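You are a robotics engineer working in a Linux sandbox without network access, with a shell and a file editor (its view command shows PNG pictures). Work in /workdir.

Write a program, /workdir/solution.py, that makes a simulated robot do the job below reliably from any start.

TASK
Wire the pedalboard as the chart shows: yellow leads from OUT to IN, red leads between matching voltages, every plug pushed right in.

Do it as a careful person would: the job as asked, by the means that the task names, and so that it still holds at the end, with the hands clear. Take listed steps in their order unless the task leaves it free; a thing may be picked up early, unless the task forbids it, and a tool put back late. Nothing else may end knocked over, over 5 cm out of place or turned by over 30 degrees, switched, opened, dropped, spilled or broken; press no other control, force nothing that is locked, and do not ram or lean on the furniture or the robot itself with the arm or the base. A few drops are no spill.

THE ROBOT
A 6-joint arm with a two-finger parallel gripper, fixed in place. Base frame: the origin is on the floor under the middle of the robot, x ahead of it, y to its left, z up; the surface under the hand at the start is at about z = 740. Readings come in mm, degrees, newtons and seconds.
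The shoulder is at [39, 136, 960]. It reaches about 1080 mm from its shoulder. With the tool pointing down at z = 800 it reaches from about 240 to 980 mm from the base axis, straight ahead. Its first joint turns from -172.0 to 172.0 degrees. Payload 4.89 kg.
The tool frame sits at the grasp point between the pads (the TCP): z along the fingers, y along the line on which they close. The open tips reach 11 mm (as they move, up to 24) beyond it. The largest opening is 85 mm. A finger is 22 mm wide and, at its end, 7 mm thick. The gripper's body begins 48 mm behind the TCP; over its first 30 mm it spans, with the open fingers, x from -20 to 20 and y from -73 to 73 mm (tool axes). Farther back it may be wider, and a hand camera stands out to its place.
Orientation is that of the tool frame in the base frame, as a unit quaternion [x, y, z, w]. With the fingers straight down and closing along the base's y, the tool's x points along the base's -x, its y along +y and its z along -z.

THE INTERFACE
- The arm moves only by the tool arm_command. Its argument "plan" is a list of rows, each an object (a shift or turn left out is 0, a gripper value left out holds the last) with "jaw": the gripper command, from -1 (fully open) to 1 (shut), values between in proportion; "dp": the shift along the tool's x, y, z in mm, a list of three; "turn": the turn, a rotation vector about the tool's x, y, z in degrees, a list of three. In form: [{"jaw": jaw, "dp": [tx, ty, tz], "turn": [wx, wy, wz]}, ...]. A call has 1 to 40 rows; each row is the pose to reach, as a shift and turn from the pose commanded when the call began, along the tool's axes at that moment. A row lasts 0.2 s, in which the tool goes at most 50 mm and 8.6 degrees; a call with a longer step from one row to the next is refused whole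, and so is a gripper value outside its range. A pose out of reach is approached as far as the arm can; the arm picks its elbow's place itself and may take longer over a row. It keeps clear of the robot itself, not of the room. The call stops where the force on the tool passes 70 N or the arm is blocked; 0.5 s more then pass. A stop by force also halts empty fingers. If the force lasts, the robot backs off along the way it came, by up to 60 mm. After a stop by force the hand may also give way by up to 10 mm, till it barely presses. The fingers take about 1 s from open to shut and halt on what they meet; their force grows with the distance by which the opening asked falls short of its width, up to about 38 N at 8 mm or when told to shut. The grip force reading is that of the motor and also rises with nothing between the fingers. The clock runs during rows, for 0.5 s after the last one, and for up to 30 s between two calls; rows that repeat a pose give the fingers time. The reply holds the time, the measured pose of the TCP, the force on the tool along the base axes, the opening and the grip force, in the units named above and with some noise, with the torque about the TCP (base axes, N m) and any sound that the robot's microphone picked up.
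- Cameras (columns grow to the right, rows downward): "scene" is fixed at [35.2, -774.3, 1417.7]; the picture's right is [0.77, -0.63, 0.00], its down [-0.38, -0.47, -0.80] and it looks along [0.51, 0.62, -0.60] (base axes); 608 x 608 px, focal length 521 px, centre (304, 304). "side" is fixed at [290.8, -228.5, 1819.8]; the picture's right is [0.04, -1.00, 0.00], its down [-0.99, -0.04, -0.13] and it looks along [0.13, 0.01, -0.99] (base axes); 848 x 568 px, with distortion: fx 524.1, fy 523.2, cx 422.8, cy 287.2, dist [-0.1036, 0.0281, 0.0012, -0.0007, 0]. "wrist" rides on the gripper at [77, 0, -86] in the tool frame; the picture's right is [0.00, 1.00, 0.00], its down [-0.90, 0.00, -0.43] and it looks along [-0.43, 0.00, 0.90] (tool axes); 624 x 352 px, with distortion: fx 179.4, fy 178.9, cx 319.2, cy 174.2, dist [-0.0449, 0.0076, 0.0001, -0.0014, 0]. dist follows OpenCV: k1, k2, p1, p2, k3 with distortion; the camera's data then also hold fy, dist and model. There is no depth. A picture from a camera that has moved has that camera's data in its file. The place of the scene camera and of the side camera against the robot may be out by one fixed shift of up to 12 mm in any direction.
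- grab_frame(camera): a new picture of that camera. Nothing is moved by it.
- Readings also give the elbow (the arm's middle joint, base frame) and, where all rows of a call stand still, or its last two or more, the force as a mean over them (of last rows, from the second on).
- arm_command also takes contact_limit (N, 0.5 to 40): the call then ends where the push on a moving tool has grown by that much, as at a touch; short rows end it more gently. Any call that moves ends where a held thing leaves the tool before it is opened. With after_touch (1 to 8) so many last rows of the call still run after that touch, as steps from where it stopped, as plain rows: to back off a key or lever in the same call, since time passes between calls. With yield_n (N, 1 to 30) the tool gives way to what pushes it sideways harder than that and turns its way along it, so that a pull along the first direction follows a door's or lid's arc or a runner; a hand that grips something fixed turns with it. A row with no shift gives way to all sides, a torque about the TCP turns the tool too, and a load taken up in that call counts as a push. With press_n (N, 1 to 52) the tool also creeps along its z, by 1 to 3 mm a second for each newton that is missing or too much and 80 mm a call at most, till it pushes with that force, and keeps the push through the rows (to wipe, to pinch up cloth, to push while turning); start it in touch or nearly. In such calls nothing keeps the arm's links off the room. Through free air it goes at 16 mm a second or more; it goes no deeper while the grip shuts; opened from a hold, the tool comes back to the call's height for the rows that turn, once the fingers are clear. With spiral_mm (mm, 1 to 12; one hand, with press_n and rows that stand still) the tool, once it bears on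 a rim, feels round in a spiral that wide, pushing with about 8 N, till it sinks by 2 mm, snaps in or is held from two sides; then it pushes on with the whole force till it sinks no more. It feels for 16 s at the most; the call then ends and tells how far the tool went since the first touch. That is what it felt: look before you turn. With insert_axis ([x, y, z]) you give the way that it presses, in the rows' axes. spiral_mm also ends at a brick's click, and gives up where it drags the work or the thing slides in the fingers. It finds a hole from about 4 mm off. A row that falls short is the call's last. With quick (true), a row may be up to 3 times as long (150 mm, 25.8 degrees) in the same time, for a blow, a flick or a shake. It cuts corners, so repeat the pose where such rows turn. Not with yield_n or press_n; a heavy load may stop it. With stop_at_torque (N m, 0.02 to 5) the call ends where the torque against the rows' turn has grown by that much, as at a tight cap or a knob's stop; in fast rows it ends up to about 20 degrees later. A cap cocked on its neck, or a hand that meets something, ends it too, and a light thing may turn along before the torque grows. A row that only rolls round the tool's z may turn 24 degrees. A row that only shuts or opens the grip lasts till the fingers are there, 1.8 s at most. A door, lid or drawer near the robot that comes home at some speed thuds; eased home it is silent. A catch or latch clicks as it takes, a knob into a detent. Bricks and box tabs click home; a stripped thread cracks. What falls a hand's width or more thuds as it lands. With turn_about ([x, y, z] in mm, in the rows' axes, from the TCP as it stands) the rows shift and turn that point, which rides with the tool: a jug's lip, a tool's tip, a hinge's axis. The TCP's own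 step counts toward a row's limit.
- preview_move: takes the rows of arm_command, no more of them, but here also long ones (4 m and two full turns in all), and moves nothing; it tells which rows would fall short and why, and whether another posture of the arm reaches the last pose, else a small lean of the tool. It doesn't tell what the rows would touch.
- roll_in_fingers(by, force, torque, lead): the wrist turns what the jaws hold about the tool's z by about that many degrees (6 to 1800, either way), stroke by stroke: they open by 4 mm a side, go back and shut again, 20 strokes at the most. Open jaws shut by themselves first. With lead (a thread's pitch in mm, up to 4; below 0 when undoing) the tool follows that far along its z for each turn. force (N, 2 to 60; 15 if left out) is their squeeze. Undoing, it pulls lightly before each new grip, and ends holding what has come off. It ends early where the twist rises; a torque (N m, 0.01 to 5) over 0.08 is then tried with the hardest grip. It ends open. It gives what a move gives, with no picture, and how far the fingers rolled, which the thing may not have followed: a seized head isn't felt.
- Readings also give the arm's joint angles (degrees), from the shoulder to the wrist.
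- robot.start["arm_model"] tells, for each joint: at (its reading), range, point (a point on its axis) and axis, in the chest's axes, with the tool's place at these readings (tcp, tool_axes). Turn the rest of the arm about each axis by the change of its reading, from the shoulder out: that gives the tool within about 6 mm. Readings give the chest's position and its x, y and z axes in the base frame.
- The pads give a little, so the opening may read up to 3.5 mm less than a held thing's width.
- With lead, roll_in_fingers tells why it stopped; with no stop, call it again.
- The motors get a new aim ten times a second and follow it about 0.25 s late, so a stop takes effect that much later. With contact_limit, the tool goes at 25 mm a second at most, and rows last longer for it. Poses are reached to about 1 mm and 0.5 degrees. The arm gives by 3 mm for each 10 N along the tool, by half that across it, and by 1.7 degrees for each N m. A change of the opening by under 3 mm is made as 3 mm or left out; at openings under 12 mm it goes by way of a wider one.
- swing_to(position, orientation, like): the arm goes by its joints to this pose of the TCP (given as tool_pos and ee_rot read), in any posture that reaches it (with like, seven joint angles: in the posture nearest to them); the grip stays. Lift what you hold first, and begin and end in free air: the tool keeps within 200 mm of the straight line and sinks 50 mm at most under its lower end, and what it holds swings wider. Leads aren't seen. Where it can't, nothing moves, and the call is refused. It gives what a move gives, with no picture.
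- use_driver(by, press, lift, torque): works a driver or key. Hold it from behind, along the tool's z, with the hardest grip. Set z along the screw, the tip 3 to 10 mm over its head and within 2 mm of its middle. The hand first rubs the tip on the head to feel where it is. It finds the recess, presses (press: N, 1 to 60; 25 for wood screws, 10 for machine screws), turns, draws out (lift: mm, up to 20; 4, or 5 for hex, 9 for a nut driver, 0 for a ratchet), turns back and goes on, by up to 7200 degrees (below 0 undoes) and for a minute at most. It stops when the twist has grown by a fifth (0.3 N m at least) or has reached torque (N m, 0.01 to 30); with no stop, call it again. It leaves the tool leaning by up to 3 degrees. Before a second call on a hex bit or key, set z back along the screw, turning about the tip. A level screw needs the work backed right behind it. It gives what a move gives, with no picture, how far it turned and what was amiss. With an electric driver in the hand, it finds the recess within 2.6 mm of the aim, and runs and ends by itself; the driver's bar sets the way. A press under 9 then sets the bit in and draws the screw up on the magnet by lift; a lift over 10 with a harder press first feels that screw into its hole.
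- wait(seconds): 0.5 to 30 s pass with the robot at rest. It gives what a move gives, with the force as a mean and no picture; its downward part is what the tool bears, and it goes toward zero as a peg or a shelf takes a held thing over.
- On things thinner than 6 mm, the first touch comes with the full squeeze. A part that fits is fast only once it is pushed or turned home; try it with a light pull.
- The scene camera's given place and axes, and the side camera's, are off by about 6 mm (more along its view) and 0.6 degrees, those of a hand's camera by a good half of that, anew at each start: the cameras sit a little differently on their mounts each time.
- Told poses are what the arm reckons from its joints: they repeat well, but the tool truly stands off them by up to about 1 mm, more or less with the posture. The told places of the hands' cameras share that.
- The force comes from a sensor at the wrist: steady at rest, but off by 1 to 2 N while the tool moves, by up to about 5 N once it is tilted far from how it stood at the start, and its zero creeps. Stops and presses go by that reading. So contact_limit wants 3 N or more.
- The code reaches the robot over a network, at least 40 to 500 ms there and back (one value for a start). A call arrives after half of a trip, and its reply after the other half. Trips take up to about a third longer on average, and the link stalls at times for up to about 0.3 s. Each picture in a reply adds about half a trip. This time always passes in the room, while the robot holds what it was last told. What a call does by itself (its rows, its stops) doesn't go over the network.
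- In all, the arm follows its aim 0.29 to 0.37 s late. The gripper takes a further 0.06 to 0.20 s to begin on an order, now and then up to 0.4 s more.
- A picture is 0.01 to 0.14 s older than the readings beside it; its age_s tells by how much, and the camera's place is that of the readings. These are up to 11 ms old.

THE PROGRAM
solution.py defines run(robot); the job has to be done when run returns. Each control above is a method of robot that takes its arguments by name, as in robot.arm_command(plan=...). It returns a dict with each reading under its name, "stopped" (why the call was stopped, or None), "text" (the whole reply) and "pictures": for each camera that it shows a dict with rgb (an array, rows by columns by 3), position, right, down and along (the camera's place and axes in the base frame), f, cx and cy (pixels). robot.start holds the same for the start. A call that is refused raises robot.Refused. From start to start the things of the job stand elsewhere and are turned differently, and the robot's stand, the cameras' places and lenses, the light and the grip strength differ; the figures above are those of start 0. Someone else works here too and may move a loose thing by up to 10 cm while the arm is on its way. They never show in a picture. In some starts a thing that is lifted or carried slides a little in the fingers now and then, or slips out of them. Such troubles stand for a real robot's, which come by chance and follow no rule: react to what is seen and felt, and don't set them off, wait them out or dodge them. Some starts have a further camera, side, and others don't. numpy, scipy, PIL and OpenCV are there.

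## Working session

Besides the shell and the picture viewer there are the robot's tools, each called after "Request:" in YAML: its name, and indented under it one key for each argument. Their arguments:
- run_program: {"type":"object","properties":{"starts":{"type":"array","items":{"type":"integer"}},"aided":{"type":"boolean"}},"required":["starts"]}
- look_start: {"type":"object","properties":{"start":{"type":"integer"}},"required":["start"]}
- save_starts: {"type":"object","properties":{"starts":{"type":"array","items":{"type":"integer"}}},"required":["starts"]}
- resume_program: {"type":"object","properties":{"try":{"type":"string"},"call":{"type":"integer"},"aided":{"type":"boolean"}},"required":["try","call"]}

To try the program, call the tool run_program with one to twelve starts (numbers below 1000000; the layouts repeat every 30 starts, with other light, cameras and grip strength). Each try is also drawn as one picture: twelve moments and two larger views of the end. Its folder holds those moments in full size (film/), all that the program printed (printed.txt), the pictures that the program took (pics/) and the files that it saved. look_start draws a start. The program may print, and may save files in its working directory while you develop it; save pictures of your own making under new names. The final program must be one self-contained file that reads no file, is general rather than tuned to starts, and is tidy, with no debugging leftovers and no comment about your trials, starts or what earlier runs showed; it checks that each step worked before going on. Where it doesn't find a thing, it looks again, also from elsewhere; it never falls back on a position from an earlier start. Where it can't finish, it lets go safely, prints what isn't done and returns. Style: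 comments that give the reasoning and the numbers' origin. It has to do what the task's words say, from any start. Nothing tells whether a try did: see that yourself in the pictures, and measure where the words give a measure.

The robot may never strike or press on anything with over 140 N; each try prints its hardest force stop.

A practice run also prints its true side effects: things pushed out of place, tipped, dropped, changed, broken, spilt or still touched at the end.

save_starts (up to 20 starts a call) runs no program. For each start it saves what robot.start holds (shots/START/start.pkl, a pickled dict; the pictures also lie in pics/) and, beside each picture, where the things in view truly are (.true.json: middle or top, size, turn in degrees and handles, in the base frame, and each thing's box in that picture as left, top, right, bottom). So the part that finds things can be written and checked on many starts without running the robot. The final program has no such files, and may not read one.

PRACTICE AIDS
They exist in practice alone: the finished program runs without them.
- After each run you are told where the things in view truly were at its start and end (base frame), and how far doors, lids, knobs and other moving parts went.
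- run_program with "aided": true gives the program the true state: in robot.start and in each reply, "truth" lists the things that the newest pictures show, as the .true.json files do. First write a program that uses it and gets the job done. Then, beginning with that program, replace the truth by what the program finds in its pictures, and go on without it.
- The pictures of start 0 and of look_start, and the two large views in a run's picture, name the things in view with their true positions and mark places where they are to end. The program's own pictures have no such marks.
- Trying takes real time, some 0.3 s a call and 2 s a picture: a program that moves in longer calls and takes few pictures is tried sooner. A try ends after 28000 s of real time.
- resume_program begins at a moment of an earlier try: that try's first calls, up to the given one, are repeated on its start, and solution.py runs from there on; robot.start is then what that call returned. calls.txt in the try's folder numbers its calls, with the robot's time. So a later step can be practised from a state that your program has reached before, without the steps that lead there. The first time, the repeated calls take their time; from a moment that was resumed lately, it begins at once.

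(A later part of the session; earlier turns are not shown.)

```bash
cd /workdir && wc -l src/*.py && cat src/50_job.py
```

```text
   108 src/00_head.py
   212 src/10_board.py
   339 src/20_plugs.py
   243 src/30_model.py
   346 src/35_plan.py
   108 src/40_arm.py
   927 src/50_job.py
    35 src/dev.py
  2318 total
# ---------------------------------------------------------------------------------------------
# Looking for things.
# ---------------------------------------------------------------------------------------------
# From 15 N on a cord drags the board. The force reading drifts by up to 5 N as the hand tilts.
TUG = 7.0               # N; the cord of a held plug has caught
SNAG = 12.0             # N; the hand has run into a cord


class Lookout:
    """Moves the arm about and finds the board and the plugs."""

    def __init__(self, robot):
        self.arm = Arm(robot)
        self.room = None
        self.held = None        # the plug between the fingers, in the tool frame
        self.started = set()    # sockets in which a plug was left standing, not yet right in
        self.loose = []         # the free plugs that were last seen on the table
        self.free_ends = {}     # socket of a lead that is half plugged in: where its other plug was left
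        self.scans = []         # views of the table, the newest last
        self.put = None         # the plug that was last put down, and a bonus for taking it again
        self.wary = 0           # on how many more routes the hand feels its way throughout

    def check(self, whole):
        """After a move: it has to have run to its end, and the plug has to be held still."""
        if self.held and self.arm.width < 2 * self.held.kind.radius - 4:
            self.held = None
            raise Setback('the plug slipped out of the fingers')
        if not whole:
            raise Setback(f'a move ended early ({self.arm.reading["stopped"]})')

    def move(self, *poses, **options):
        self.check(self.arm.move(*poses, **options))

    def travel(self, goal, anchor=None, hang=0.0, skip=(), via=(), settle=1):
        self.arm.resync()
        start, load = self.arm.pose, self.held and Load(self.held, anchor, hang)
        corners = plan_route(self.room, start, goal, max(self.arm.opening, 12.0), load, skip, via)
        if not corners:
            raise Setback('no free route')
        # Each corner is given twice, for the arm to catch up; a hanging plug wants a gentle pace.
        way = [start, *[corner for corner in corners[:-1] for _ in range(2)], *[goal] * (1 + settle)]
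        positions, rots = interpolate(way, 30.0 if self.held else 45.0)
        # Among loops of cord the hand feels its way.
        among = (self.room.tangle(positions, rots) > 0) | (self.wary > 0)
        among |= np.append(self.room.tangle(*start) > 0, among[:-1])
        self.wary -= 1
        for rows in np.split(np.arange(len(among)), np.flatnonzero(np.diff(among)) + 1):
            if not among[rows[0]]:
                self.check(self.arm.follow(positions[rows], rots[rows]))
            elif not self.arm.follow(positions[rows], rots[rows], contact_limit=SNAG):
                self.wary = 3
                self.retrace(way)
                if not self.held:
                    self.work_free()
                raise Setback('the hand has run into a cord')

    def retrace(self, way):
        """From where the tool has stopped on a way, back to its beginning."""
        positions, rots = interpolate([way[0], *way], 20.0)
        here = np.argmin(np.linalg.norm(positions - self.arm.pose[0], axis=1)
                         + 50 * np.linalg.norm(rots - self.arm.pose[1], axis=(1, 2)))
        self.move(*list(zip(positions, rots))[here::-1], settle=1)

    def work_free(self):
        """Takes the empty hand up out of the loops of cord. One that lies over the camera holds it
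        down; then the hand slips out sideways first, best with the fingers leading."""
        arm, room, held_down = self.arm, self.room, False
        start = arm.pose
        if room.tangle(*start) <= 0:
            return
        for reach, turn in ((0, 0), (100, 180), (70, 90), (70, 270), (100, 135), (100, 225), (70, 0)):
            low = shifted(start, -0.15 * reach * UP)
            out = shifted(low, reach * (heading(hand_angles(*start)[0] + turn) + 0.3 * UP))
            way = [start, low, out, shifted(out, max(room.board.origin[2] + 190 - out[0][2], 0.0) * UP)]
            if np.isfinite(route_cost(room, way, arm.opening)):
                log('FREE', reach, turn)  # DEV
                if arm.move(*way[1:], step=20.0, contact_limit=TUG):
                    return
                self.retrace(way)
                held_down = True
        if held_down:
            raise Caught('the hand is caught in a cord')

    def back_off(self, *shifts):
        """Moves the empty hand away from what it has let go of, without tearing at any cord."""
        start = self.arm.pose
        way = [shifted(start, shift) for shift in shifts]
        if not self.arm.move(*way, step=20.0, contact_limit=TUG):
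            self.work_free()

    def look_at(self, target, distance, wish, earlier=()):
        """The view that scores most by wish(sights), at least 25 degrees off the earlier views."""
        def score(sights):
            same = [sights @ unit(target - view.position) > np.cos(np.radians(25)) for view in earlier]
            return wish(sights) - 5.0 * np.sum(same, 0)

        pose = plan_view(self.room, target, distance, self.arm.opening, self.arm.pose, score)
        if pose is None:
            raise Setback('no viewpoint')
        self.travel(pose)
        return self.arm.look()

    def look_down_at(self, target, distance, earlier=()):
        return self.look_at(target, distance, lambda sights: -3 * sights[:, 2], earlier)

    def look_across(self, plug, earlier):
        """A close view from the side that adds most to an earlier view of the plug."""
        before = unit(plug.middle - earlier.position)
        return self.look_at(plug.middle, 150.0, lambda sights: 1.5 * np.abs(np.cross(sights, plug.axis) @ before),
                            [earlier])

    def locate_board(self):
        """Finds the board and the chart, and calibrates the hand camera on the board's sockets."""
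        arm = self.arm
        views = [arm.view(picture, camera) for camera, picture in arm.robot.start['pictures'].items()]
        lookouts = [(np.array([480.0, y, 1100.0]), hand_rotation(180.0, -20.0)) for y in (-100, 150, -350)]
        for lookout in lookouts:
            board, quality = find_board(views)
            if quality > 0.55:
                self.room = Room(board, find_chart(views, board)[0])
                close = []
                # From the front, the right, steeply and the left: u, v, distance, azimuth, pitch.
                for u, v, distance, azimuth, pitch in ((0, 20, 230, 180, 10), (70, 10, 190, 115, 25),
                                                       (0, 10, 175, 180, -25), (-70, 10, 190, 245, 25)):
                    pose = viewpoint(board.to_base([u, v, 0]), distance, board.facing + azimuth, pitch)
                    with suppress(Setback):
                        self.travel(pose)
                        close.append(arm.look())
                board, correction, sightings, misfit = calibrate(close, board)
                log('CAL', board.origin.round(1), round(board.facing, 1), correction.round(1), sightings, round(misfit, 2))  # DEV
                if sightings >= 20 and misfit < 0.4:
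                    self.room.board, arm.correction = board, correction
                    arm.gains = white_balance(close, board)
                    return
            arm.shift(max(1100.0 - arm.pose[0][2], 0.0) * UP)
            arm.move(lookout, settle=1)
            views = [arm.look(), arm.look('scene')]
        raise Setback('the pedalboard was not found')

    def relocate_board(self):
        """Follows a board that has been pushed, by the jacks at its two ends, which stay open."""
        room, ends = self.room, ('ECHO OUT', 'FUZZ IN')
        views = [self.look_down_at(room.board.socket(name), 260.0) for name in ends]
        x, y, z = room.board.origin
        span = np.arange(-120.0, 121.0, 12.0)
        rough = find_pattern(views, board_pattern(), z, x + span, y + span, room.board.facing + span[::2] / 5)[0]
        names = [name for name in SOCKETS if name not in room.seated and name not in self.started]
        sightings = [(name, pixel, view) for view in views
                     for name, pixel in spot_sockets(view, rough, names, 8).items()]
        if not sightings or np.ptp([SOCKETS[name][0] for name, _, _ in sightings]) < 150:
            return

        def misfit(values):
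            board = Frame([*values[:2], z], values[2])
            return np.concatenate([view.project(board.socket(name)) - pixel for name, pixel, view in sightings])

        x, y, facing = least_squares(misfit, [*rough.origin[:2], rough.facing], loss='soft_l1', f_scale=0.5).x
        board = Frame([x, y, z], facing)
        log('BOARD AT', (board.origin - room.board.origin).round(1), round(facing - room.board.facing, 2), len(sightings), (rough.origin - board.origin).round(1))  # DEV
        if max(np.linalg.norm(board.socket(name) - room.board.socket(name)) for name in ends) > 1.5:
            room.board = board

    def scan_table(self, kind, u, v):
        """Looks down at this part of the table: {each plug that lies there: its views}."""
        board, height = self.room.board, kind.radius - BOARD_HEIGHT
        view = self.look_down_at(board.to_base([u, v, height]), 240.0)
        self.scans = [*self.scans[-7:], view]
        points = board.to_base(box_points((u - 190, v - 190, height), (u + 190, v + 190, height), 2.5))
        points = points[self.room.distance(points) > 3]
        plugs = [plug for plug in find_plugs([view], kind, points, True) if self.in_plain_sight(view, plug)]
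        log('SCAN', kind.colour, round(u), round(v), [show(self.room, p) for p in plugs])  # DEV
        return {plug: [view] for plug in plugs}

    def in_plain_sight(self, view, plug):
        """False for what is seen on the board or the chart, and only seems to lie on the table."""
        line = plug.middle + np.linspace(0.03, 0.9, 40)[:, None] * (view.position - plug.middle)
        return self.room.distance(line).min() > 0

    def scan_board(self, kind, u, v):
        """The same for a part of the board, where a plug may lie or lean any way, so it takes two views."""
        room, views = self.room, []
        for _ in range(2):
            views.append(self.look_down_at(room.board.to_base([u, v, 10]), 235.0, views))
        points = room.board.to_base(box_points((u - 120, v - 120, -58), (u + 120, v + 120, 60), 3.5))
        points = points[blob_response(views, kind, points) > 0.2]
        plugs = [plug for plug in find_plugs(views, kind, points[room.distance(points) > 3], False, 4)
                 if room.distance(plug.middle[None])[0] > 2
                 and all(np.linalg.norm((plug.middle - room.board.socket(name))[:2]) > 11 for name in room.seated)]
        log('BOARD', kind.colour, round(u), round(v), [show(room, p) for p in plugs])  # DEV
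        return {plug: views for plug in plugs}

    def scan(self, kind, u, v):
        return (self.scan_board if abs(u) < 215 and abs(v) < 110 else self.scan_table)(kind, u, v)

    def find_lead(self, kind, name, count):
        """Of count leads that are not plugged in anywhere, the plug that is easiest to take to
        this socket, and its views."""
        side = 1 if kind is YELLOW else -1
        # First on the side of the board where this colour is kept, then on it, and all round it.
        places = [(side * u, v) for u, v in (
            (340, -40), (340, 130), (290, -200), (300, 260), (500, 60), (470, -130), (130, 0), (-130, 0), (0, 0),
            (110, -190), (-110, -190), (130, 200), (-130, 200), (-340, -40), (-340, 130), (-290, -200))]
        known = [plug.middle for plug in self.loose if plug.kind is kind]
        last, bonus = self.put if self.put and self.put[0].kind is kind else (None, 0.0)
        recent = ([last.middle] if last else []) + ([np.mean(known, 0)] if known else [])
        found = {}
        for index, place in enumerate([*(self.room.board.to_local(point)[:2] for point in recent), *places]):
            with suppress(Setback):
                seen = self.scan(kind, *place)
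                found.update({plug: views for plug, views in seen.items() if plug.quality > 0.65
                              and all(apart(plug, other) for other in found) and not self.maybe_tied(plug, seen)})
            if len(found) >= 2 * count or (found and index > len(recent)):
                self.loose, choices = list(found), {}
                for plug, views in found.items():
                    grasp = plan_grasp(self.room, plug, name, self.others(plug), views)
                    # The rearmost red ones go first, which clears the table where free ends are laid.
                    rear = 0.03 * self.room.board.to_local(plug.middle)[1] * (kind is RED)
                    if grasp:
                        choices[plug] = grasp.score + 25 * min(plug.quality, 1.0) + rear + 50 * grasp.direct
                    elif index and (plan_spreading(self.room, plug, self.others(plug), views)
                                    or plan_sliding(self.room, plug, self.others(plug))):
                        choices[plug] = min(self.room.distance(plug.middle[None])[0], 40.0) - 200
                if choices and last:
                    nearest = min(found, key=lambda plug: np.linalg.norm(plug.middle - last.middle))
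                    if nearest in choices and np.linalg.norm(nearest.middle - last.middle) < 50:
                        choices[nearest] += bonus
                if choices:
                    plug = max(choices, key=choices.get)
                    return plug, found[plug]
        raise Setback(f'no free {kind.colour} lead was found')

    def maybe_tied(self, plug, seen):
        """Whether this plug could be the free end of a lead that is half plugged in. That may lie
        well off the place where it was left, but has no other plug of those seen at its side."""
        alone = not any(paired(plug, other) for other in seen)
        return any(not apart(plug, end) or alone and np.linalg.norm(plug.middle - end.middle) < 120
                   for end in self.free_ends.values())

    def find_free_end(self, first, second):
        """The other plug of the lead that is in the first socket, and its views."""
        room, kind = self.room, self.room.seated[first]
        guess = self.free_ends.get(first) or room.plug_in(second, kind).moved(20 * UP)
        anchor = room.plug_in(first, kind).tail
        u, v = SOCKETS[first]
        around = [(u, 0), (u - 90, 30), (u + 90, 30), (np.copysign(300, u), 0), (u, 190), (u, -170)]
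        for place in [room.board.to_local(guess.middle)[:2], *around]:
            found = {}
            with suppress(Setback):
                found = self.scan(kind, *place)
< truncated lines 260-646 >
...----------------------------------------------------------
ROUNDS, TRIES = 3, 6
PATIENCE = 3600.0       # s; the job takes a third of this


class Job(Handler):
    def take_lead(self, kind, name, count):
        """Takes a plug of a free lead, after laying the lead nearer if it is out of easy reach."""
        for _ in range(3):
            plug, direct = self.pick(*self.find_lead(kind, name, count), name)
            partners = [other for other in self.loose if paired(plug, other)]
            if len(partners) == 1:
                self.loose.remove(partners[0])
            if direct:
                self.put = None
                return
            self.put_down(name, 15.0)
        raise Setback(f'no {kind.colour} plug can be taken the right way round')

    def lead_along(self, way, first, name, lean):
        """Takes a lead's second plug along a way to its socket and plugs it in, or else takes it back."""
        try:
            for pose in way[1:]:        # leg by leg, as the force reading drifts with the hand's tilt
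                self.move(pose, step=20.0, contact_limit=TUG)
            self.move(way[-1], settle=2)
            self.check_hold()
            self.plug_in(name, lean)
        except Setback:
            if self.held:
                self.retrace([shifted(way[0], 3 * UP), *way[1:]])
                self.free_ends[first] = self.held.to_base(self.arm.measured)
                self.let_go()
            raise

    # ----------------------------------------------------------------------------- patch leads
    def find_partner(self, view):
        """The other plug of the patch lead that is held upright. It hangs beside it, pin down."""
        held, rot = self.held.to_base(self.arm.measured), self.arm.measured[1]
        # The cord keeps it 20 to 45 mm to the side; what is farther off stands in the next pedal.
        places = grid(np.arange(-55, 56, 2.5), np.arange(-110, 16, 2.5))
        places = places[np.abs(places[:, 0]) > 17]
        points = held.middle - 8 * unit(rot[:, 0] * (1, 1, 0)) + places[:, :1] * rot[:, 1] + places[:, 1:] * UP
        points = points[np.argsort(-blob_response([view], YELLOW, points))[:150]]
        tilts = np.radians(np.arange(-40, 41, 8))[:, None]
        middles, tried = np.broadcast_arrays(points[:, None], np.sin(tilts) * rot[:, 1] - np.cos(tilts) * UP)
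        scores = plug_quality([view], YELLOW, middles, tried)
        best = np.unravel_index(np.argmax(scores), scores.shape)
        partner = fit_plug([view], Plug(YELLOW, middles[best], tried[best]), np.eye(3), rot[:, 1][None], 0.1)
        if partner.quality < 0.55:
            log('NO PARTNER', show(self.room, partner))  # DEV
            return None
        partner = fit_hanging(view, partner)
        log('PARTNER', ((partner.tip - held.tip) @ self.room.board.rot).round(), show(self.room, partner), true_miss(self, partner))  # DEV
        return partner

    def see_partner(self, shifts):
        """The hanging plug. The same view shows the tip of the held one, whose shift is noted."""
        view = self.check_hold()
        shifts.append(tip_shift(view, self.held.to_base(self.arm.measured)))
        partner = self.find_partner(view)
        if partner is None:
            raise Setback("the lead's other plug is not in sight")
        return partner

    def follow_tip(self, shifts):
        """The stiff cord can turn the held plug between the pads, which are 20 mm behind its face.
        One sighting in seven is false, so it takes several to count."""
        held, shift = self.held, np.median(shifts)
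        log('TIP', np.round(shifts, 1))  # DEV
        if shift > 2.0:
            pivot = held.face - 20 * held.axis
            axis = unit(held.tip + min(shift, 7.0) * axes(held.axis, CAMERA - held.tip)[:, 0] - pivot)
            self.held = Plug(YELLOW, pivot + (20 - YELLOW.barrel / 2) * axis, axis)

    def start_patch(self, pair):
        """Lets the hanging plug of a patch lead drop into its socket, then plugs in the one held.

        Set down anywhere else, the stiff cord would push it over, often in between two pedals.
        """
        arm, room, board = self.arm, self.room, self.room.board
        middle = (board.socket(pair[0]) + board.socket(pair[1])) / 2
        front = board.facing + 180.0
        self.carry_lead(upright_pose(self.held, middle + 145 * UP, self.lean_at(pair[0], front)), 4)
        shifts = [0.0]
        partner = self.see_partner(shifts).to_tool(arm.measured)
        side = np.sign(arm.measured[1] @ partner.middle @ board.u)
        name, other = pair if side > 0 else pair[::-1]
        lean = self.lean_at(name, front - 10 * side)
        socket, aim = board.socket(other), board.socket(other) + 15 * UP
        for _ in range(8):
            rot = self.over(name, lean, 0.0)[1]
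            above = (aim - rot @ partner.tip, rot)
            for _ in range(5):
                # It follows a hop better than a small step. Its swing takes ten rows to die away.
                self.move(shifted(above, 40 * UP), above, step=21.0, settle=10)
                partner = self.see_partner(shifts)
                error, partner = aim - partner.tip, partner.to_tool(arm.measured)
                if np.linalg.norm(error[:2]) < 1.3:
                    break
                above = shifted(above, error)
            self.move(shifted(arm.pose, (error[2] - 35) * UP), step=18.0, settle=3)
            view = arm.look()
            landed, held = self.find_partner(view), self.held
            self.follow_tip(shifts)
            hover = self.over(name, lean, HOVER)
            self.move((np.append(hover[0][:2], arm.pose[0][2]), hover[1]), hover, step=8.0, settle=10)
            if self.standing_in(self.check_hold(), other, YELLOW, LEANS):
                self.started.add(other)
                self.plug_in(name, lean)
                return
            if landed:      # its tip was on the pedal, which tells its distance better than its size
                sight = landed.tip - view.position
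                miss = view.position + sight * (socket[2] - view.position[2]) / sight[2] - socket
                log('MISS', (miss @ board.rot).round(1))  # DEV
                aim = aim - miss * min(0.8, 4.0 / np.linalg.norm(miss))
            self.move(shifted(arm.pose, 75 * UP), step=15.0)
            self.held = held
        raise Setback(f'the hanging plug did not drop into {other}')

    def finish_patch(self, first, name):
        """For a second plug that has not stayed in its jack."""
        arm, room, board = self.arm, self.room, self.room.board
        front = board.facing + 180.0
        plug, direct = self.pick(*self.find_free_end(first, name), name, front, (name,))
        lean = self.lean_at(name, front)
        lifted = shifted(arm.pose, max(board.origin[2] + 2 * HOVER - plug.tip[2], 5.0) * UP)
        corners = plan_route(room, lifted, self.over(name, lean, HOVER), 14.0,
                             Load(self.held, room.plug_in(first, YELLOW).tail), (name,))
        if not direct or not corners:
            raise Setback('no way from the free end to its socket')
        self.lead_along([arm.pose, lifted, *corners], first, name, lean)

    # ----------------------------------------------------------------------------- power leads
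    def start_feed(self, name, second):
        """Plugs in the held end of a power lead, and on the way lays the other on the table.

        Left to hang, that end would drop between the pedals and the pack, out of the fingers' reach.
        """
        plan = plan_laying(self.room, name, second, [*self.loose, *self.free_ends.values()], self.held)
        if plan is None:
            raise Setback('no room to lay a free end')
        laid, lean, way = plan
        log('LAY', show(self.room, laid))  # DEV
        self.carry_lead(way[0], 4)
        self.move(*way[1:], step=20.0, settle=2)
        self.check_hold()
        self.free_ends[name] = laid
        # Coming down aslant, the camera may slip under an earlier lead. The same way leads out again.
        self.plug_in(name, lean, [30 * UP, 30 * UP + way[-3][0] - way[-2][0]])

    def finish_feed(self, first, name):
        """Plugs in the free end. If it can't be taken the right way as it lies, it is turned first."""
        arm, room, board = self.arm, self.room, self.room.board
        anchor = room.plug_in(first, RED).tail
        for _ in range(3):
            plug, direct = self.pick(*self.find_free_end(first, name), name)
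            lifted = shifted(arm.pose, 60 * UP + 15 * unit((anchor - plug.tail) * (1, 1, 0)))
            lean = direct and plan_lean(room, self.held, name, azimuth_of(board.socket(name) - anchor), 75)
            hover = lean and self.over(name, lean.azimuth, HOVER)
            corners = lean and plan_carry(room, lifted, hover, Load(self.held, anchor),
                                          name not in OUTLETS and room.tangle(*hover) > 0)
            if corners:
                self.lead_along([arm.pose, lifted, *corners], first, name, lean.azimuth)
                return
            lifted = shifted(arm.pose, 30 * UP)
            way = plan_turning(room, first, name, self.loose, self.held, lifted)
            if way is None:
                break
            for pose in [lifted, *way[:-1]]:
                self.move(pose, step=20.0, contact_limit=TUG)
            self.ease_to(way[-1])
            self.free_ends[first] = self.held.to_base(arm.measured)
            log('TURNED', show(room, self.free_ends[first]))  # DEV
            self.let_go()
        raise Setback('the free end cannot be taken the right way round')

    # ----------------------------------------------------------------------------- the whole
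    def missing(self, pairs=PATCHES + FEEDS):
        return [pair for pair in pairs if not all(name in self.room.seated for name in pair)]

    def wire(self, kind, pair):
        """Does what is left to do for one pair of sockets."""
        seated = self.room.seated
        self.arm.opening = work_opening(kind)
        if not any(name in seated or name in self.started for name in pair):
            if pair[0] in self.free_ends:       # a lead that has come out again lies in the way, so it goes first
                self.put = self.free_ends.pop(pair[0]), 100.0
            self.take_lead(kind, pair[0], len(self.missing(PATCHES if kind is YELLOW else FEEDS)))
            if kind is YELLOW:
                self.start_patch(pair)
            else:
                self.start_feed(*pair)
        for name in pair:
            if name in self.started:
                self.push_standing(name, kind)
        first, second = sorted(pair, key=lambda name: name not in seated)
        if first not in seated:
            raise Setback('the lead has come out again')
        if second not in seated:
            (self.finish_patch if kind is YELLOW else self.finish_feed)(first, second)
        self.free_ends.pop(first, None)

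    def recover(self, pair):
        """After a setback: empties the hand, lifts it clear and sees whether the board has moved."""
        if self.held and not any(name in self.room.seated for name in pair):
            self.started -= set(pair)
            with suppress(Setback):
                # By its other plug, a lead that hung badly may hang well.
                self.put_down(pair[0], -70.0)
        with suppress(Setback):
            if self.arm.opening < work_opening(RED):
                self.let_go()
            self.relocate_board()

    def heights(self, view):
        """How far above their home the plugs stand that this view shows well: {socket: mm}."""
        found = {}
        for name, kind in self.room.seated.items():
            home = self.room.plug_in(name, kind)
            sight = home.middle - view.position
            plug = np.linalg.norm(sight) < 250 and unit(sight)[2] > -0.88 and self.standing_in(view, name, kind)
            if plug:
                found[name] = (plug.middle - home.middle)[2]
        return found

    def inspect(self):
        """Looks at all plugs again, as a pull on a cord may have loosened one since it went in."""
        room, lowest = self.room, {}
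        for name in list(room.seated):
            # From the free side of its row, and slanted enough to show its height.
            toward, views = unit(room.board.v * (-1 if name in OUTLETS else 1) - 1.2 * UP), []
            for _ in range(2):
                if lowest.get(name, np.inf) > LOOSE:
                    with suppress(Setback):
                        views.append(self.look_at(room.board.socket(name) + 25 * UP, 210.0,
                                                  lambda sights: 4 * sights @ toward, views))
                        for other, height in self.heights(views[-1]).items():
                            lowest[other] = min(height, lowest.get(other, np.inf))
            log('INSPECT', name, lowest.get(name), len(views))  # DEV
            if lowest.get(name, 0.0) > LOOSE:
                try:
                    self.push_standing(name, room.seated[name])
                except Setback:
                    self.let_go()
            elif name not in lowest and views and all(spot_sockets(view, room.board, [name], 2) for view in views):
                barrel = room.board.socket(name) + np.linspace(6, 22, 5)[:, None] * UP
                if clutter(views, barrel).mean() < 0.5:
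                    del room.seated[name]

    def wire_all(self):
        for _ in range(ROUNDS):
            for pair in self.missing():
                for _ in range(TRIES):
                    if self.arm.reading['time'] > PATIENCE:
                        return
                    try:
                        self.wire(YELLOW if pair in PATCHES else RED, pair)
                        break
                    except Setback as setback:
                        log('SETBACK', pair, setback)  # DEV
                        print(pair[0], setback)  # DEV
                        self.arm.look()  # DEV
                        self.recover(pair)
            self.inspect()
            if not self.missing():
                return

    def withdraw(self):
        """Takes the empty hand up and away from the work."""
        try:
            self.travel((self.room.board.to_base([0, -120, 260]), hand_rotation(180.0, 0.0)))
        except Setback:
            self.back_off(max(self.room.board.origin[2] + 200 - self.arm.pose[0][2], 0.0) * UP)


def run(robot):
    job = Job(robot)
    try:
        job.locate_board()
    except Setback as setback:
        print(f'Nothing is wired: {setback}.')
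        return
    try:
        job.wire_all()
        job.withdraw()
    except (Caught, Setback) as trouble:
        print(f'Stopped: {trouble}.')
    job.arm.look()  # DEV
    for first, second in job.missing():
        print(f'Not done: the lead between {first} and {second}.')
    if not job.missing():
        print('All seven leads are plugged in.')
```

```bash
cd /workdir && cat src/35_plan.py
```

```text
# ---------------------------------------------------------------------------------------------
# Planning: routes, viewpoints, grasps, and where to lay things.
# ---------------------------------------------------------------------------------------------
GRASP_ANGLES = (36.0, 42.0, 48.0)       # steeper suits the table, flatter suits the sockets
FETCH_ANGLES = (55.0, 72.0, 90.0)       # from either end, for a plug that is only to be moved
HOVER = 4.0                             # a pin's height over its socket before it goes in
SLIDING = 26.0                          # the opening at which one finger alone bears on a plug
SPREAD = 32.0                           # the opening that parts a patch lead's plugs by a finger or two
APPROACH = 45.0                         # the last, straight part of the way to a plug

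Grasp = namedtuple('Grasp', 'score pose approach direct')
Lean = namedtuple('Lean', 'score azimuth')
Load = namedtuple('Load', 'plug anchor hang', defaults=(None, 0.0))


def work_opening(kind):
    """6 mm to spare on each side of a barrel."""
    return 2 * kind.radius + 12.0


def route_slack(room, positions, rots, opening, load, skip):
    """How much room there is at each pose of a route: a row for each part of the arm and its load.

    The table counts as higher by the leads on it, and cords count less than hard things.
    """
    free = room.clearance(positions, rots, opening, skip=skip)
    slack = [free.pads + 2, free.rest - 2, np.maximum(free.table - 12, np.minimum(free.table, 2)),
             np.maximum(free.cords, 0.3 * free.cords) + 6, free.wrist + 6]
    if load:
        tip, tail = positions + rots @ load.plug.tip, positions + rots @ load.plug.tail
        slack += [room.distance(tip, skip=skip), tip[:, 2] - room.table, room.cord_distance(tip, skip) + 6]
        if load.anchor is not None:
            slack.append(load.plug.kind.cord - 10 - np.linalg.norm(tail - load.anchor, axis=1))
        if load.hang:
            below = positions[:, None] - np.linspace(0.5, 1.0, 4)[:, None] * load.hang * UP
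            gaps = np.minimum(room.distance(below), room.cord_distance(below))
            slack.append(np.maximum(np.minimum(gaps, below[..., 2] - room.table).min(1) - 8, 0))
    return np.array(slack)


def route_cost(room, corners, opening, load=None, skip=()):
    """Infinite if the route through these poses is tighter on the way than at its ends."""
    positions, rots = interpolate([corners[0], *corners], 15.0, 4.0)
    slack = route_slack(room, positions, rots, opening, load, skip)
    at_ends = slack[:, [0, -1]].min(1, keepdims=True)
    if (slack[:, 3:] < np.clip(np.minimum(at_ends, max(at_ends.min(), -4.0)), -30.0, 2.0) - 2.0).any():
        return np.inf
    slack = slack.min(0)
    # The arm cuts corners at speed, so 20 mm of room is worth a detour. Loops of cord catch on
    # fingers that go across, far less on those that go up or down.
    across = np.linalg.norm(np.diff((positions + TIP * rots[..., 2])[:, :2], axis=0), axis=1)
    return (len(slack) + 2 * len(corners) + 0.03 * np.sum(np.maximum(20 - slack, 0) ** 2)
            + 0.04 * (across + 1) @ room.tangle(positions, rots)[1:])


def cheapest(room, routes, opening, load=None, skip=()):
    """The best of some routes, without its first pose; None if none of them is free."""
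    costs = [route_cost(room, corners, opening, load, skip) for corners in routes]
    return routes[np.argmin(costs)][1:] if np.isfinite(min(costs)) else None


def turning_along(points, first, last, rest=None, share=0.0):
    """Poses along a chain of points, the hand's angles going from first to last. If rest is given
    (azimuths at both ends, pitch), they pass through that, which takes this share of the way."""
    lengths = np.cumsum([0.0, *np.linalg.norm(np.diff(points, axis=0), axis=1) + 1e-3])
    knots, angles = [0.0, 1.0], [first, last]
    if rest:
        knots, angles = [0.0, share, 1 - share, 1.0], [first, (rest[0], rest[2], 0), (rest[1], rest[2], 0), last]
    stops = np.union1d(lengths / lengths[-1], knots)
    positions = np.stack([np.interp(stops, lengths / lengths[-1], column) for column in np.transpose(points)], 1)
    return list(zip(positions, hand_rotation(*(np.interp(stops, knots, column) for column in np.transpose(angles)))))


def plan_route(room, start, goal, opening, load=None, skip=(), via=()):
    """The corners of the cheapest of some up-across-down routes, or None if none of them is free.

    Near the robot the arm reaches best with the fingers straight down, and far from it with the
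    hand leaning toward it, so some routes pass through these postures.
    """
    first, last = hand_angles(*start), hand_angles(*goal)
    heights = [(z, z) for z in room.board.origin[2] + np.array([-99, 50, 110, 170, 230, 300])]
    heights += [(start[0][2] + a, goal[0][2] + b) for a, b in ((40, 40), (100, 0), (0, 100), (40, 150))]
    heights = {(max(low, start[0][2]), max(high, goal[0][2])) for low, high in heights}
    turns = [(None, 0.0), *itertools.product([(first[0], last[0], 0.0), (180.0, 180.0, -35.0)], (0.01, 0.35))]
    routes = []
    for (low, high), turn in itertools.product(sorted(heights), turns):
        corners = turning_along([(*start[0][:2], low), *via, (*goal[0][:2], high)], first, last, *turn)
        routes.append([start, *corners[int(low == start[0][2]):len(corners) - int(high == goal[0][2])], goal])
    return (cheapest(room, routes, opening, load, skip)
            or cheapest(room, detours(start, goal, via), opening, load, skip))


def detours(start, goal, via):
    """Routes for far out, where the stretched arm can't turn the hand: it turns nearer the robot."""
    routes = []
    for nearer, higher, lift in grid((120, 240), (80, 160, 240), (5, 50, 110)):
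        ends = [position + higher * UP - nearer * unit((position - SHOULDER) * (1, 1, 0))
                for position in (start[0], *via, goal[0])]
        if via:
            ends[0][2] = ends[1][2] = via[0][2]
        routes.append([start, shifted(start, lift * UP), *turning_along(ends, hand_angles(*start), hand_angles(*goal)),
                       shifted(goal, lift * UP), goal])
    return routes


def plan_carry(room, start, goal, load, sweep):
    """The route for a power lead's second plug: up over the first, round, and down from behind.

    A slack cord beside a leaning hand catches on the fingers' knuckles. So the hand stays upright,
    with the cord hanging below it, until the cord's other end is at its back.

    An earlier lead may stand in a loop that reaches 45 mm past a pedal's jack, and the fingers would
    press it under the plug. With sweep they come down in front of it, and push it back. The loop
    folds the way that it is rubbed, so past the knobs they go low, and then rise toward the jack.
    """
    first, last = hand_angles(*start), hand_angles(*goal)
    u, v, _ = room.board.to_local([load.anchor, goal[0]]).T
    for front, height, pitch in grid((60, 45, 30, 0) if sweep else (0,), (255, 220, 185), (10, 0, -12)):
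        apex = room.board.to_base([u[0], v[0], height])
        behind = room.board.to_base([u.mean(), v.max() + 20, 175.0])
        low = shifted(goal, front * (0.1 * UP - room.board.v))
        sweeping = [low, shifted(goal, -min(front, 30) * room.board.v), shifted(goal, 8 * UP)] if front else []
        corners = [start, (apex, hand_rotation(first[0], pitch)), (apex, hand_rotation(last[0], pitch)),
                   (behind, hand_rotation(last[0], min(pitch, last[1] / 2))), shifted(low, 100 * UP), *sweeping, goal]
        if np.isfinite(route_cost(room, corners, 12.0, load)):
            return corners[1:]
    return None


def plan_view(room, target, distance, opening, now, wish):
    """The free pose with a clear sight of the target that scores most, by wish(sights) less the
    hand's turn to get there; None if there is none."""
    angles = grid(np.arange(0, 360, 15), np.arange(-45, 46, 15))
    poses = viewpoint(target, distance, *angles.T)
    sights = unit(target - poses[0] - poses[1] @ CAMERA)
    slack = route_slack(room, *poses, opening, None, ()).min(0)
    line = target - sights[:, None] * np.linspace(18, distance, 16)[:, None]
    turns = np.abs(hand_angles(*poses) - hand_angles(*now)).sum(1)
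    score = (wish(sights) - turns / 600 - 0.03 * np.maximum(25 - slack, 0) - 0.04 * room.tangle(*poses)
             - 0.15 * np.maximum(8 - room.distance(line).min(1), 0) - 0.02 * np.maximum(Posture(*poses).span - 740, 0))
    best = np.argmax(np.where(slack > 8, score, -np.inf))
    return (poses[0][best], poses[1][best]) if slack[best] > 8 else None


def plan_lean(room, held, name, wish, spread):
    """A score, and the azimuth near wish to which the hand can lean while it plugs in here;
    None if there is no room for it."""
    leans = wish + np.arange(-spread, spread + 1, 7.5)
    faces = room.board.socket(name) + np.array([0.0, 20.0, 45.0])[:, None, None] * UP
    positions, rots = upright_pose(held, faces, leans)
    free = room.clearance(positions, np.broadcast_to(rots, (3, *rots.shape)), 2 * held.kind.radius + 8, skip=(name,))
    slack = np.min([free.pads + 4, free.rest, np.maximum(free.cords, 0.3 * free.cords) + 8, free.wrist + 3], (0, 1))
    stretch = np.maximum(heading(leans)[:, 0], 0)       # leaning away from the robot
    score = np.where(slack > 3, np.minimum(slack, 10) - 0.03 * np.abs(leans - wish) - 6 * stretch, -np.inf)
    return Lean(score.max(), leans[np.argmax(score)]) if slack.max() > 3 else None


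def plan_grasp(room, plug, name, loose, views, wish=None, skip=()):
    """The best direct grasp (one to put the plug into this socket with), else the best of any kind;
    None if there is none. At an outlet a steep grasp would bring the camera down on the pack;
    at the pedals it can be as steep as lets the fingers pass over the knobs.

    Where a loose plug lies close, the hand may go off the middle, to get a finger in between.
    """
    reversed_plug = Plug(plug.kind, plug.middle, -plug.axis)
    crowded = any(np.linalg.norm(other.middle - plug.middle) < 70 for other in loose)
    depths = (10.0, plug.kind.radius - 0.7, plug.kind.radius - 2.0)
    steep = () if name in OUTLETS else (55.0,) if plug.kind is YELLOW else (54.0, 58.0)
    for direct, ends, angles in ((True, [plug], GRASP_ANGLES + steep), (False, [plug, reversed_plug], FETCH_ANGLES)):
        for offsets in [(0.0,), (-4.5, -2.5, 2.5, 4.5)][:1 + crowded]:
            grasps = [Grasp(*best_side(room, *choice, loose, offsets, views, wish, skip), direct)
                      for choice in itertools.product(ends, angles, depths)]
            best = max(grasps, key=lambda grasp: grasp.score)
            if np.isfinite(best.score):
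                return best
    return None


def best_side(room, plug, angle, depth, loose, offsets, views, wish, skip):
    """Score, pose and approach of the best way round a plug to take it, with the hand off its
    middle by one of the offsets, and near the azimuth wish."""
    kind = plug.kind
    up, aside = axes(plug.axis, UP + 1e-3 * room.board.v).T[:2]
    turns = [0.0] if plug.middle[2] < room.table + 20 else np.radians(np.arange(0.0, 360.0, 15.0))
    turns, off = grid(turns, offsets).T
    sides = np.cos(turns)[:, None] * up + np.sin(turns)[:, None] * aside
    positions, rots = grasp_pose(plug, sides, angle, depth)
    positions = positions + off[:, None] * rots[..., 1]
    approaches = APPROACH * unit(sides + UP)
    way = positions + np.array([0.0, 0.3, 0.65, 1.0])[:, None, None] * approaches
    free = room.clearance(way, np.broadcast_to(rots, (4, *rots.shape)), work_opening(kind), loose, skip)
    free = Clearance(*np.min(free, 1))
    score = (1.5 * np.minimum(free.pads, 4) + 0.8 * np.minimum(free.rest, 12) + 0.3 * np.minimum(free.cords, 0)
             + 0.2 * np.minimum(free.wrist - 15, 0) + 1.2 * min(depth, kind.radius) + 0.3 * depth - 0.15 * angle)
    if wish is not None:
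        score -= 0.06 * np.abs(wrap(azimuth_of(rots[..., 0]) - wish))
    # Cords that lie where the pads come down would be pinched along.
    landing = grid((-PAD, -PAD / 2), (-1, 1), (TIP - 6, TIP)) * (1, work_opening(kind) / 2, 1)
    landing = positions[:, None] + landing @ np.swapaxes(rots, 1, 2)
    score -= 8 * (clutter(views, landing) * (landing[..., 2] < room.table + 12)).max(1) + 1.5 * np.abs(off)
    # If it must, the wrist may brush a patch lead's arch, which springs back from a third of its height.
    fits = (free.pads > -1.0) & (free.rest > 2) & (free.table > 0) & (free.wrist > -28) & (rots[:, 2, 2] < -0.25)
    score = np.where(fits, score, -np.inf)
    index = np.argmax(score)
    return score[index], (positions[index], rots[index]), approaches[index]


def plan_sliding(room, plug, loose, tied=False):
    """For a plug that lies too close to something for a finger: poses that slide it out under one
    fingertip, lengthwise and on an arc; None if there is no room for that. One that is tied to a
    socket by its cord can only go tail first."""
    aside, plans = unit(np.cross(UP, plug.axis)), []
    for side, way, facing in grid((1, -1), (-1,) if tied else (1, -1), (0, 180)):
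        centre = plug.middle + 80 * side * aside
        turns = Rotation.from_rotvec(side * way * np.linspace(0, 40, 5)[:, None] * UP, degrees=True).as_matrix()
        # The plug lags a little behind the finger. The idle finger is on the inside of the arc.
        start = (plug.middle - 4 * way * plug.axis + (SLIDING / 2 + 3.5) * side * aside
                 + (plug.kind.radius + 2 + tip_reach(SLIDING)) * UP)
        poses = centre + turns @ (start - centre), turns @ hand_rotation(azimuth_of(plug.axis) + facing, 0.0)
        free = Clearance(*np.min(room.clearance(*poses, SLIDING), 1))
        ends = np.array([plug.tip, plug.middle, plug.tail]) - centre
        gap = room.distance(centre + ends @ turns[-1].T, loose).min() - plug.kind.radius
        if min(gap, free.pads, free.rest - 8, free.wrist) > 0 and np.ptp(Posture(*poses).roll) < 90:
            # Pulled by its head, it leaves its neighbour's cord behind too.
            plans.append((min(gap, 25) + 8 * way - abs(Posture(*poses).roll[0]) / 100, len(plans), list(zip(*poses))))
    return max(plans)[2] if plans else None


def plan_spreading(room, plug, loose, views):
    """For a patch plug that lies against its partner: a pose with the shut fingers on the bare
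    table between their two cords; None if there is none."""
    poses = []
    for other in loose:
        if plug.kind is other.kind is YELLOW and np.linalg.norm(other.middle - plug.middle) < 35:
            frame = axes(UP, plug.axis + other.axis)
            between = np.append((plug.tail + other.tail)[:2] / 2, room.table + 1.0)
            footprint = box_points((-PAD - 1, -9, 2), (PAD + 1, 9, 2), 1.5) @ frame.T
            for back, aside, facing in grid(range(20, 56, 5), range(-9, 10, 3), (0, 180)):
                place = between + frame @ (-back, aside, 0)
                pose = place + TIP * UP, hand_rotation(azimuth_of(frame[:, 0]) + facing, 0.0)
                free = room.clearance(*pose, SPREAD, loose)
                if min(free.pads, free.rest - 8, free.wrist) > 0 and clutter(views, place + footprint).max() < 0.5:
                    poses.append((back + abs(aside) + abs(Posture(*pose).roll) / 100, len(poses), pose))
    return min(poses)[2] if poses else None


def ease_of_taking(room, plug, name, loose, spread):
    """How well a plug that is to be laid like this can be taken, should its cord turn it by spread."""
    grasps = [plan_grasp(room, Plug(plug.kind, plug.middle - 10 * plug.axis, heading(azimuth_of(plug.axis) + turn)),
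                         name, loose, []) for turn in (-spread, 0, spread)]
    return np.mean([grasp.score if grasp and grasp.direct else -10.0 for grasp in grasps])


def plan_put_down(room, held, name, now, loose, views):
    """Poses that lay a whole lead on a bare part of the table, its cord trailing; None if there is none."""
    kind, places = held.kind, []
    trail = kind.cord / 2 + 30
    area = box_points((-trail, -60, -kind.radius), (60, 60, -kind.radius), 6)
    for u, v, turn in grid((-440, -380, -320, -260, 260, 320, 380, 440), np.arange(-180, 181, 45), range(0, 360, 30)):
        plug = Plug(kind, room.board.to_base([u, v, kind.radius - BOARD_HEIGHT]), heading(room.board.facing + turn))
        spot = plug.middle + area @ axes(UP, plug.axis).T
        if room.distance(spot[::7]).min() > 5:
            places.append((150 * bare(views, spot).mean() - np.linalg.norm(plug.middle - now) / 40, plug))
    ways = []
    for score, plug in sorted(places, key=lambda place: -place[0]):
        down = lying_pose(held, plug.middle + 1.5 * UP, azimuth_of(plug.axis))
        way = [shifted(down, kind.hang * UP - 0.6 * trail * plug.axis), shifted(down, 25 * UP - 15 * plug.axis), down]
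        if route_slack(room, *interpolate([way[0], *way], 15.0), work_opening(kind), None, ()).min() > 0:
            ways.append((score + 2 * ease_of_taking(room, plug, name, loose, 35), way))
        if len(ways) == 30:
            break
    return max(ways, key=lambda way: way[0])[1] if ways else None


def laying_places(room, first, second, loose, bearings):
    """Where a power lead's free end can lie while the other is in the first socket, each with a
    score for how well it can be taken to the second; the best first.

    Its cord turns it till it points away from the socket and up to 5 degrees farther to the front,
    and lets it lie 240 mm from there, give or take 40 mm. So it is kept away from the loose plugs
    and the cords behind them.
    """
    socket, places = room.board.socket(first), []
    for away in heading(bearings):
        plug = Plug(RED, np.append((socket + 240 * away)[:2], room.table + RED.radius), away)
        spot = plug.middle + box_points((-40, -20, 0), (70, 20, 0), 4) @ axes(UP, away).T
        cord = socket + np.linspace(15, 150, 20)[:, None] * away + 35 * UP
        # Nearer the robot than the pedals, the table may end.
        if (room.board.to_local(spot)[:, 1].min() > -110 and room.distance(spot).min() > 5
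                and min(room.distance(cord, skip=(first,)).min(), room.cord_distance(cord, (first,)).min()) > 6):
            crowding = sum(ramp(segment_distance(spot, other.tip, other.tail - 110 * other.axis), 45, 5).mean()
                           for other in loose)
            turned = replace(plug, axis=unit(away - 0.09 * room.board.v))
            places.append((ease_of_taking(room, turned, second, [], 10) - 14 * crowding, plug))
    return sorted(places, key=lambda place: -place[0])


def plan_laying(room, first, second, loose, held):
    """For a power lead on its way to the first socket: how its free end will lie, the hand's
    lean at the socket, and the way there; None if there is none.

    The free end is dragged behind the plug that is held. The cord has to leave the hand at its
    back, so the hand must be able to lean the other way. The left is the better side: fetched from
    the right, a lead lays its slack on the pedal, where the plug may come down on it.
    """
    plans = []
    for score, laid in laying_places(room, first, second, loose, np.arange(0.0, 360.0, 7.5)):
        lean = plan_lean(room, held, first, azimuth_of(-laid.axis), 60)
        over = room.board.socket(first) + (RED.pin + HOVER) * UP
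        way = lean and plan_drag(room, held, laid, upright_pose(held, over, lean.azimuth))
        if way:
            plans.append((score + 0.5 * lean.score - 8 * (laid.axis @ room.board.u > 0), laid, lean.azimuth, way))
    return max(plans, key=lambda plan: plan[0])[1:] if plans else None


def plan_turning(room, first, second, loose, held, start):
    """For a free end that is held the wrong way: the poses that lay it down again, nearby if
    that can be, so that it can be taken the right way; None if there are none."""
    anchor = room.plug_in(first, RED).tail
    bearing = azimuth_of(start[0] - anchor)
    for spread in (30.0, 180.0):
        for score, laid in laying_places(room, first, second, loose, bearing + np.arange(-spread, spread, 7.5)):
            down = lying_pose(held, laid.middle + 1.5 * UP, azimuth_of(laid.axis))
            free = room.clearance(*down, work_opening(RED), loose)
            if score > -5 and min(free.pads, free.rest, free.wrist + 20) > 2:
                corners = plan_route(room, start, shifted(down, 25 * UP), 12.0, Load(held, anchor), (first,))
                if corners:
                    return [*corners, shifted(down, 10 * UP), down]
    return None


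def plan_drag(room, held, laid, hover):
    """Poses that lower a hanging plug to the table beyond laid, tip it over and drag it there."""
    touch = laid.tip + 25 * laid.axis
    tipped, end = touch + (RED.hang - 40) * UP - 15 * laid.axis, hover[0] + 12 * UP
    points = [touch + (RED.hang + 20) * UP, tipped, 0.3 * tipped + 0.7 * end, end]
    last, ways = hand_angles(*hover), []
    for share, pitch in itertools.product((0.0, 0.5, 1.0), (last[1], 0.0)):
        first = (last[0] + share * (180.0 - last[0]), pitch, 0.0)
        way = [*turning_along(points[:3], first, last), (points[3], hover[1]), hover]
        slack = route_slack(room, *interpolate([way[0], *way], 15.0, 4.0), 12.0, Load(held), ()).min(0)
        if slack.min() > 1:
            ways.append((share + np.mean(np.maximum(20 - slack, 0)), len(ways), way))
    return min(ways)[2] if ways else None
```

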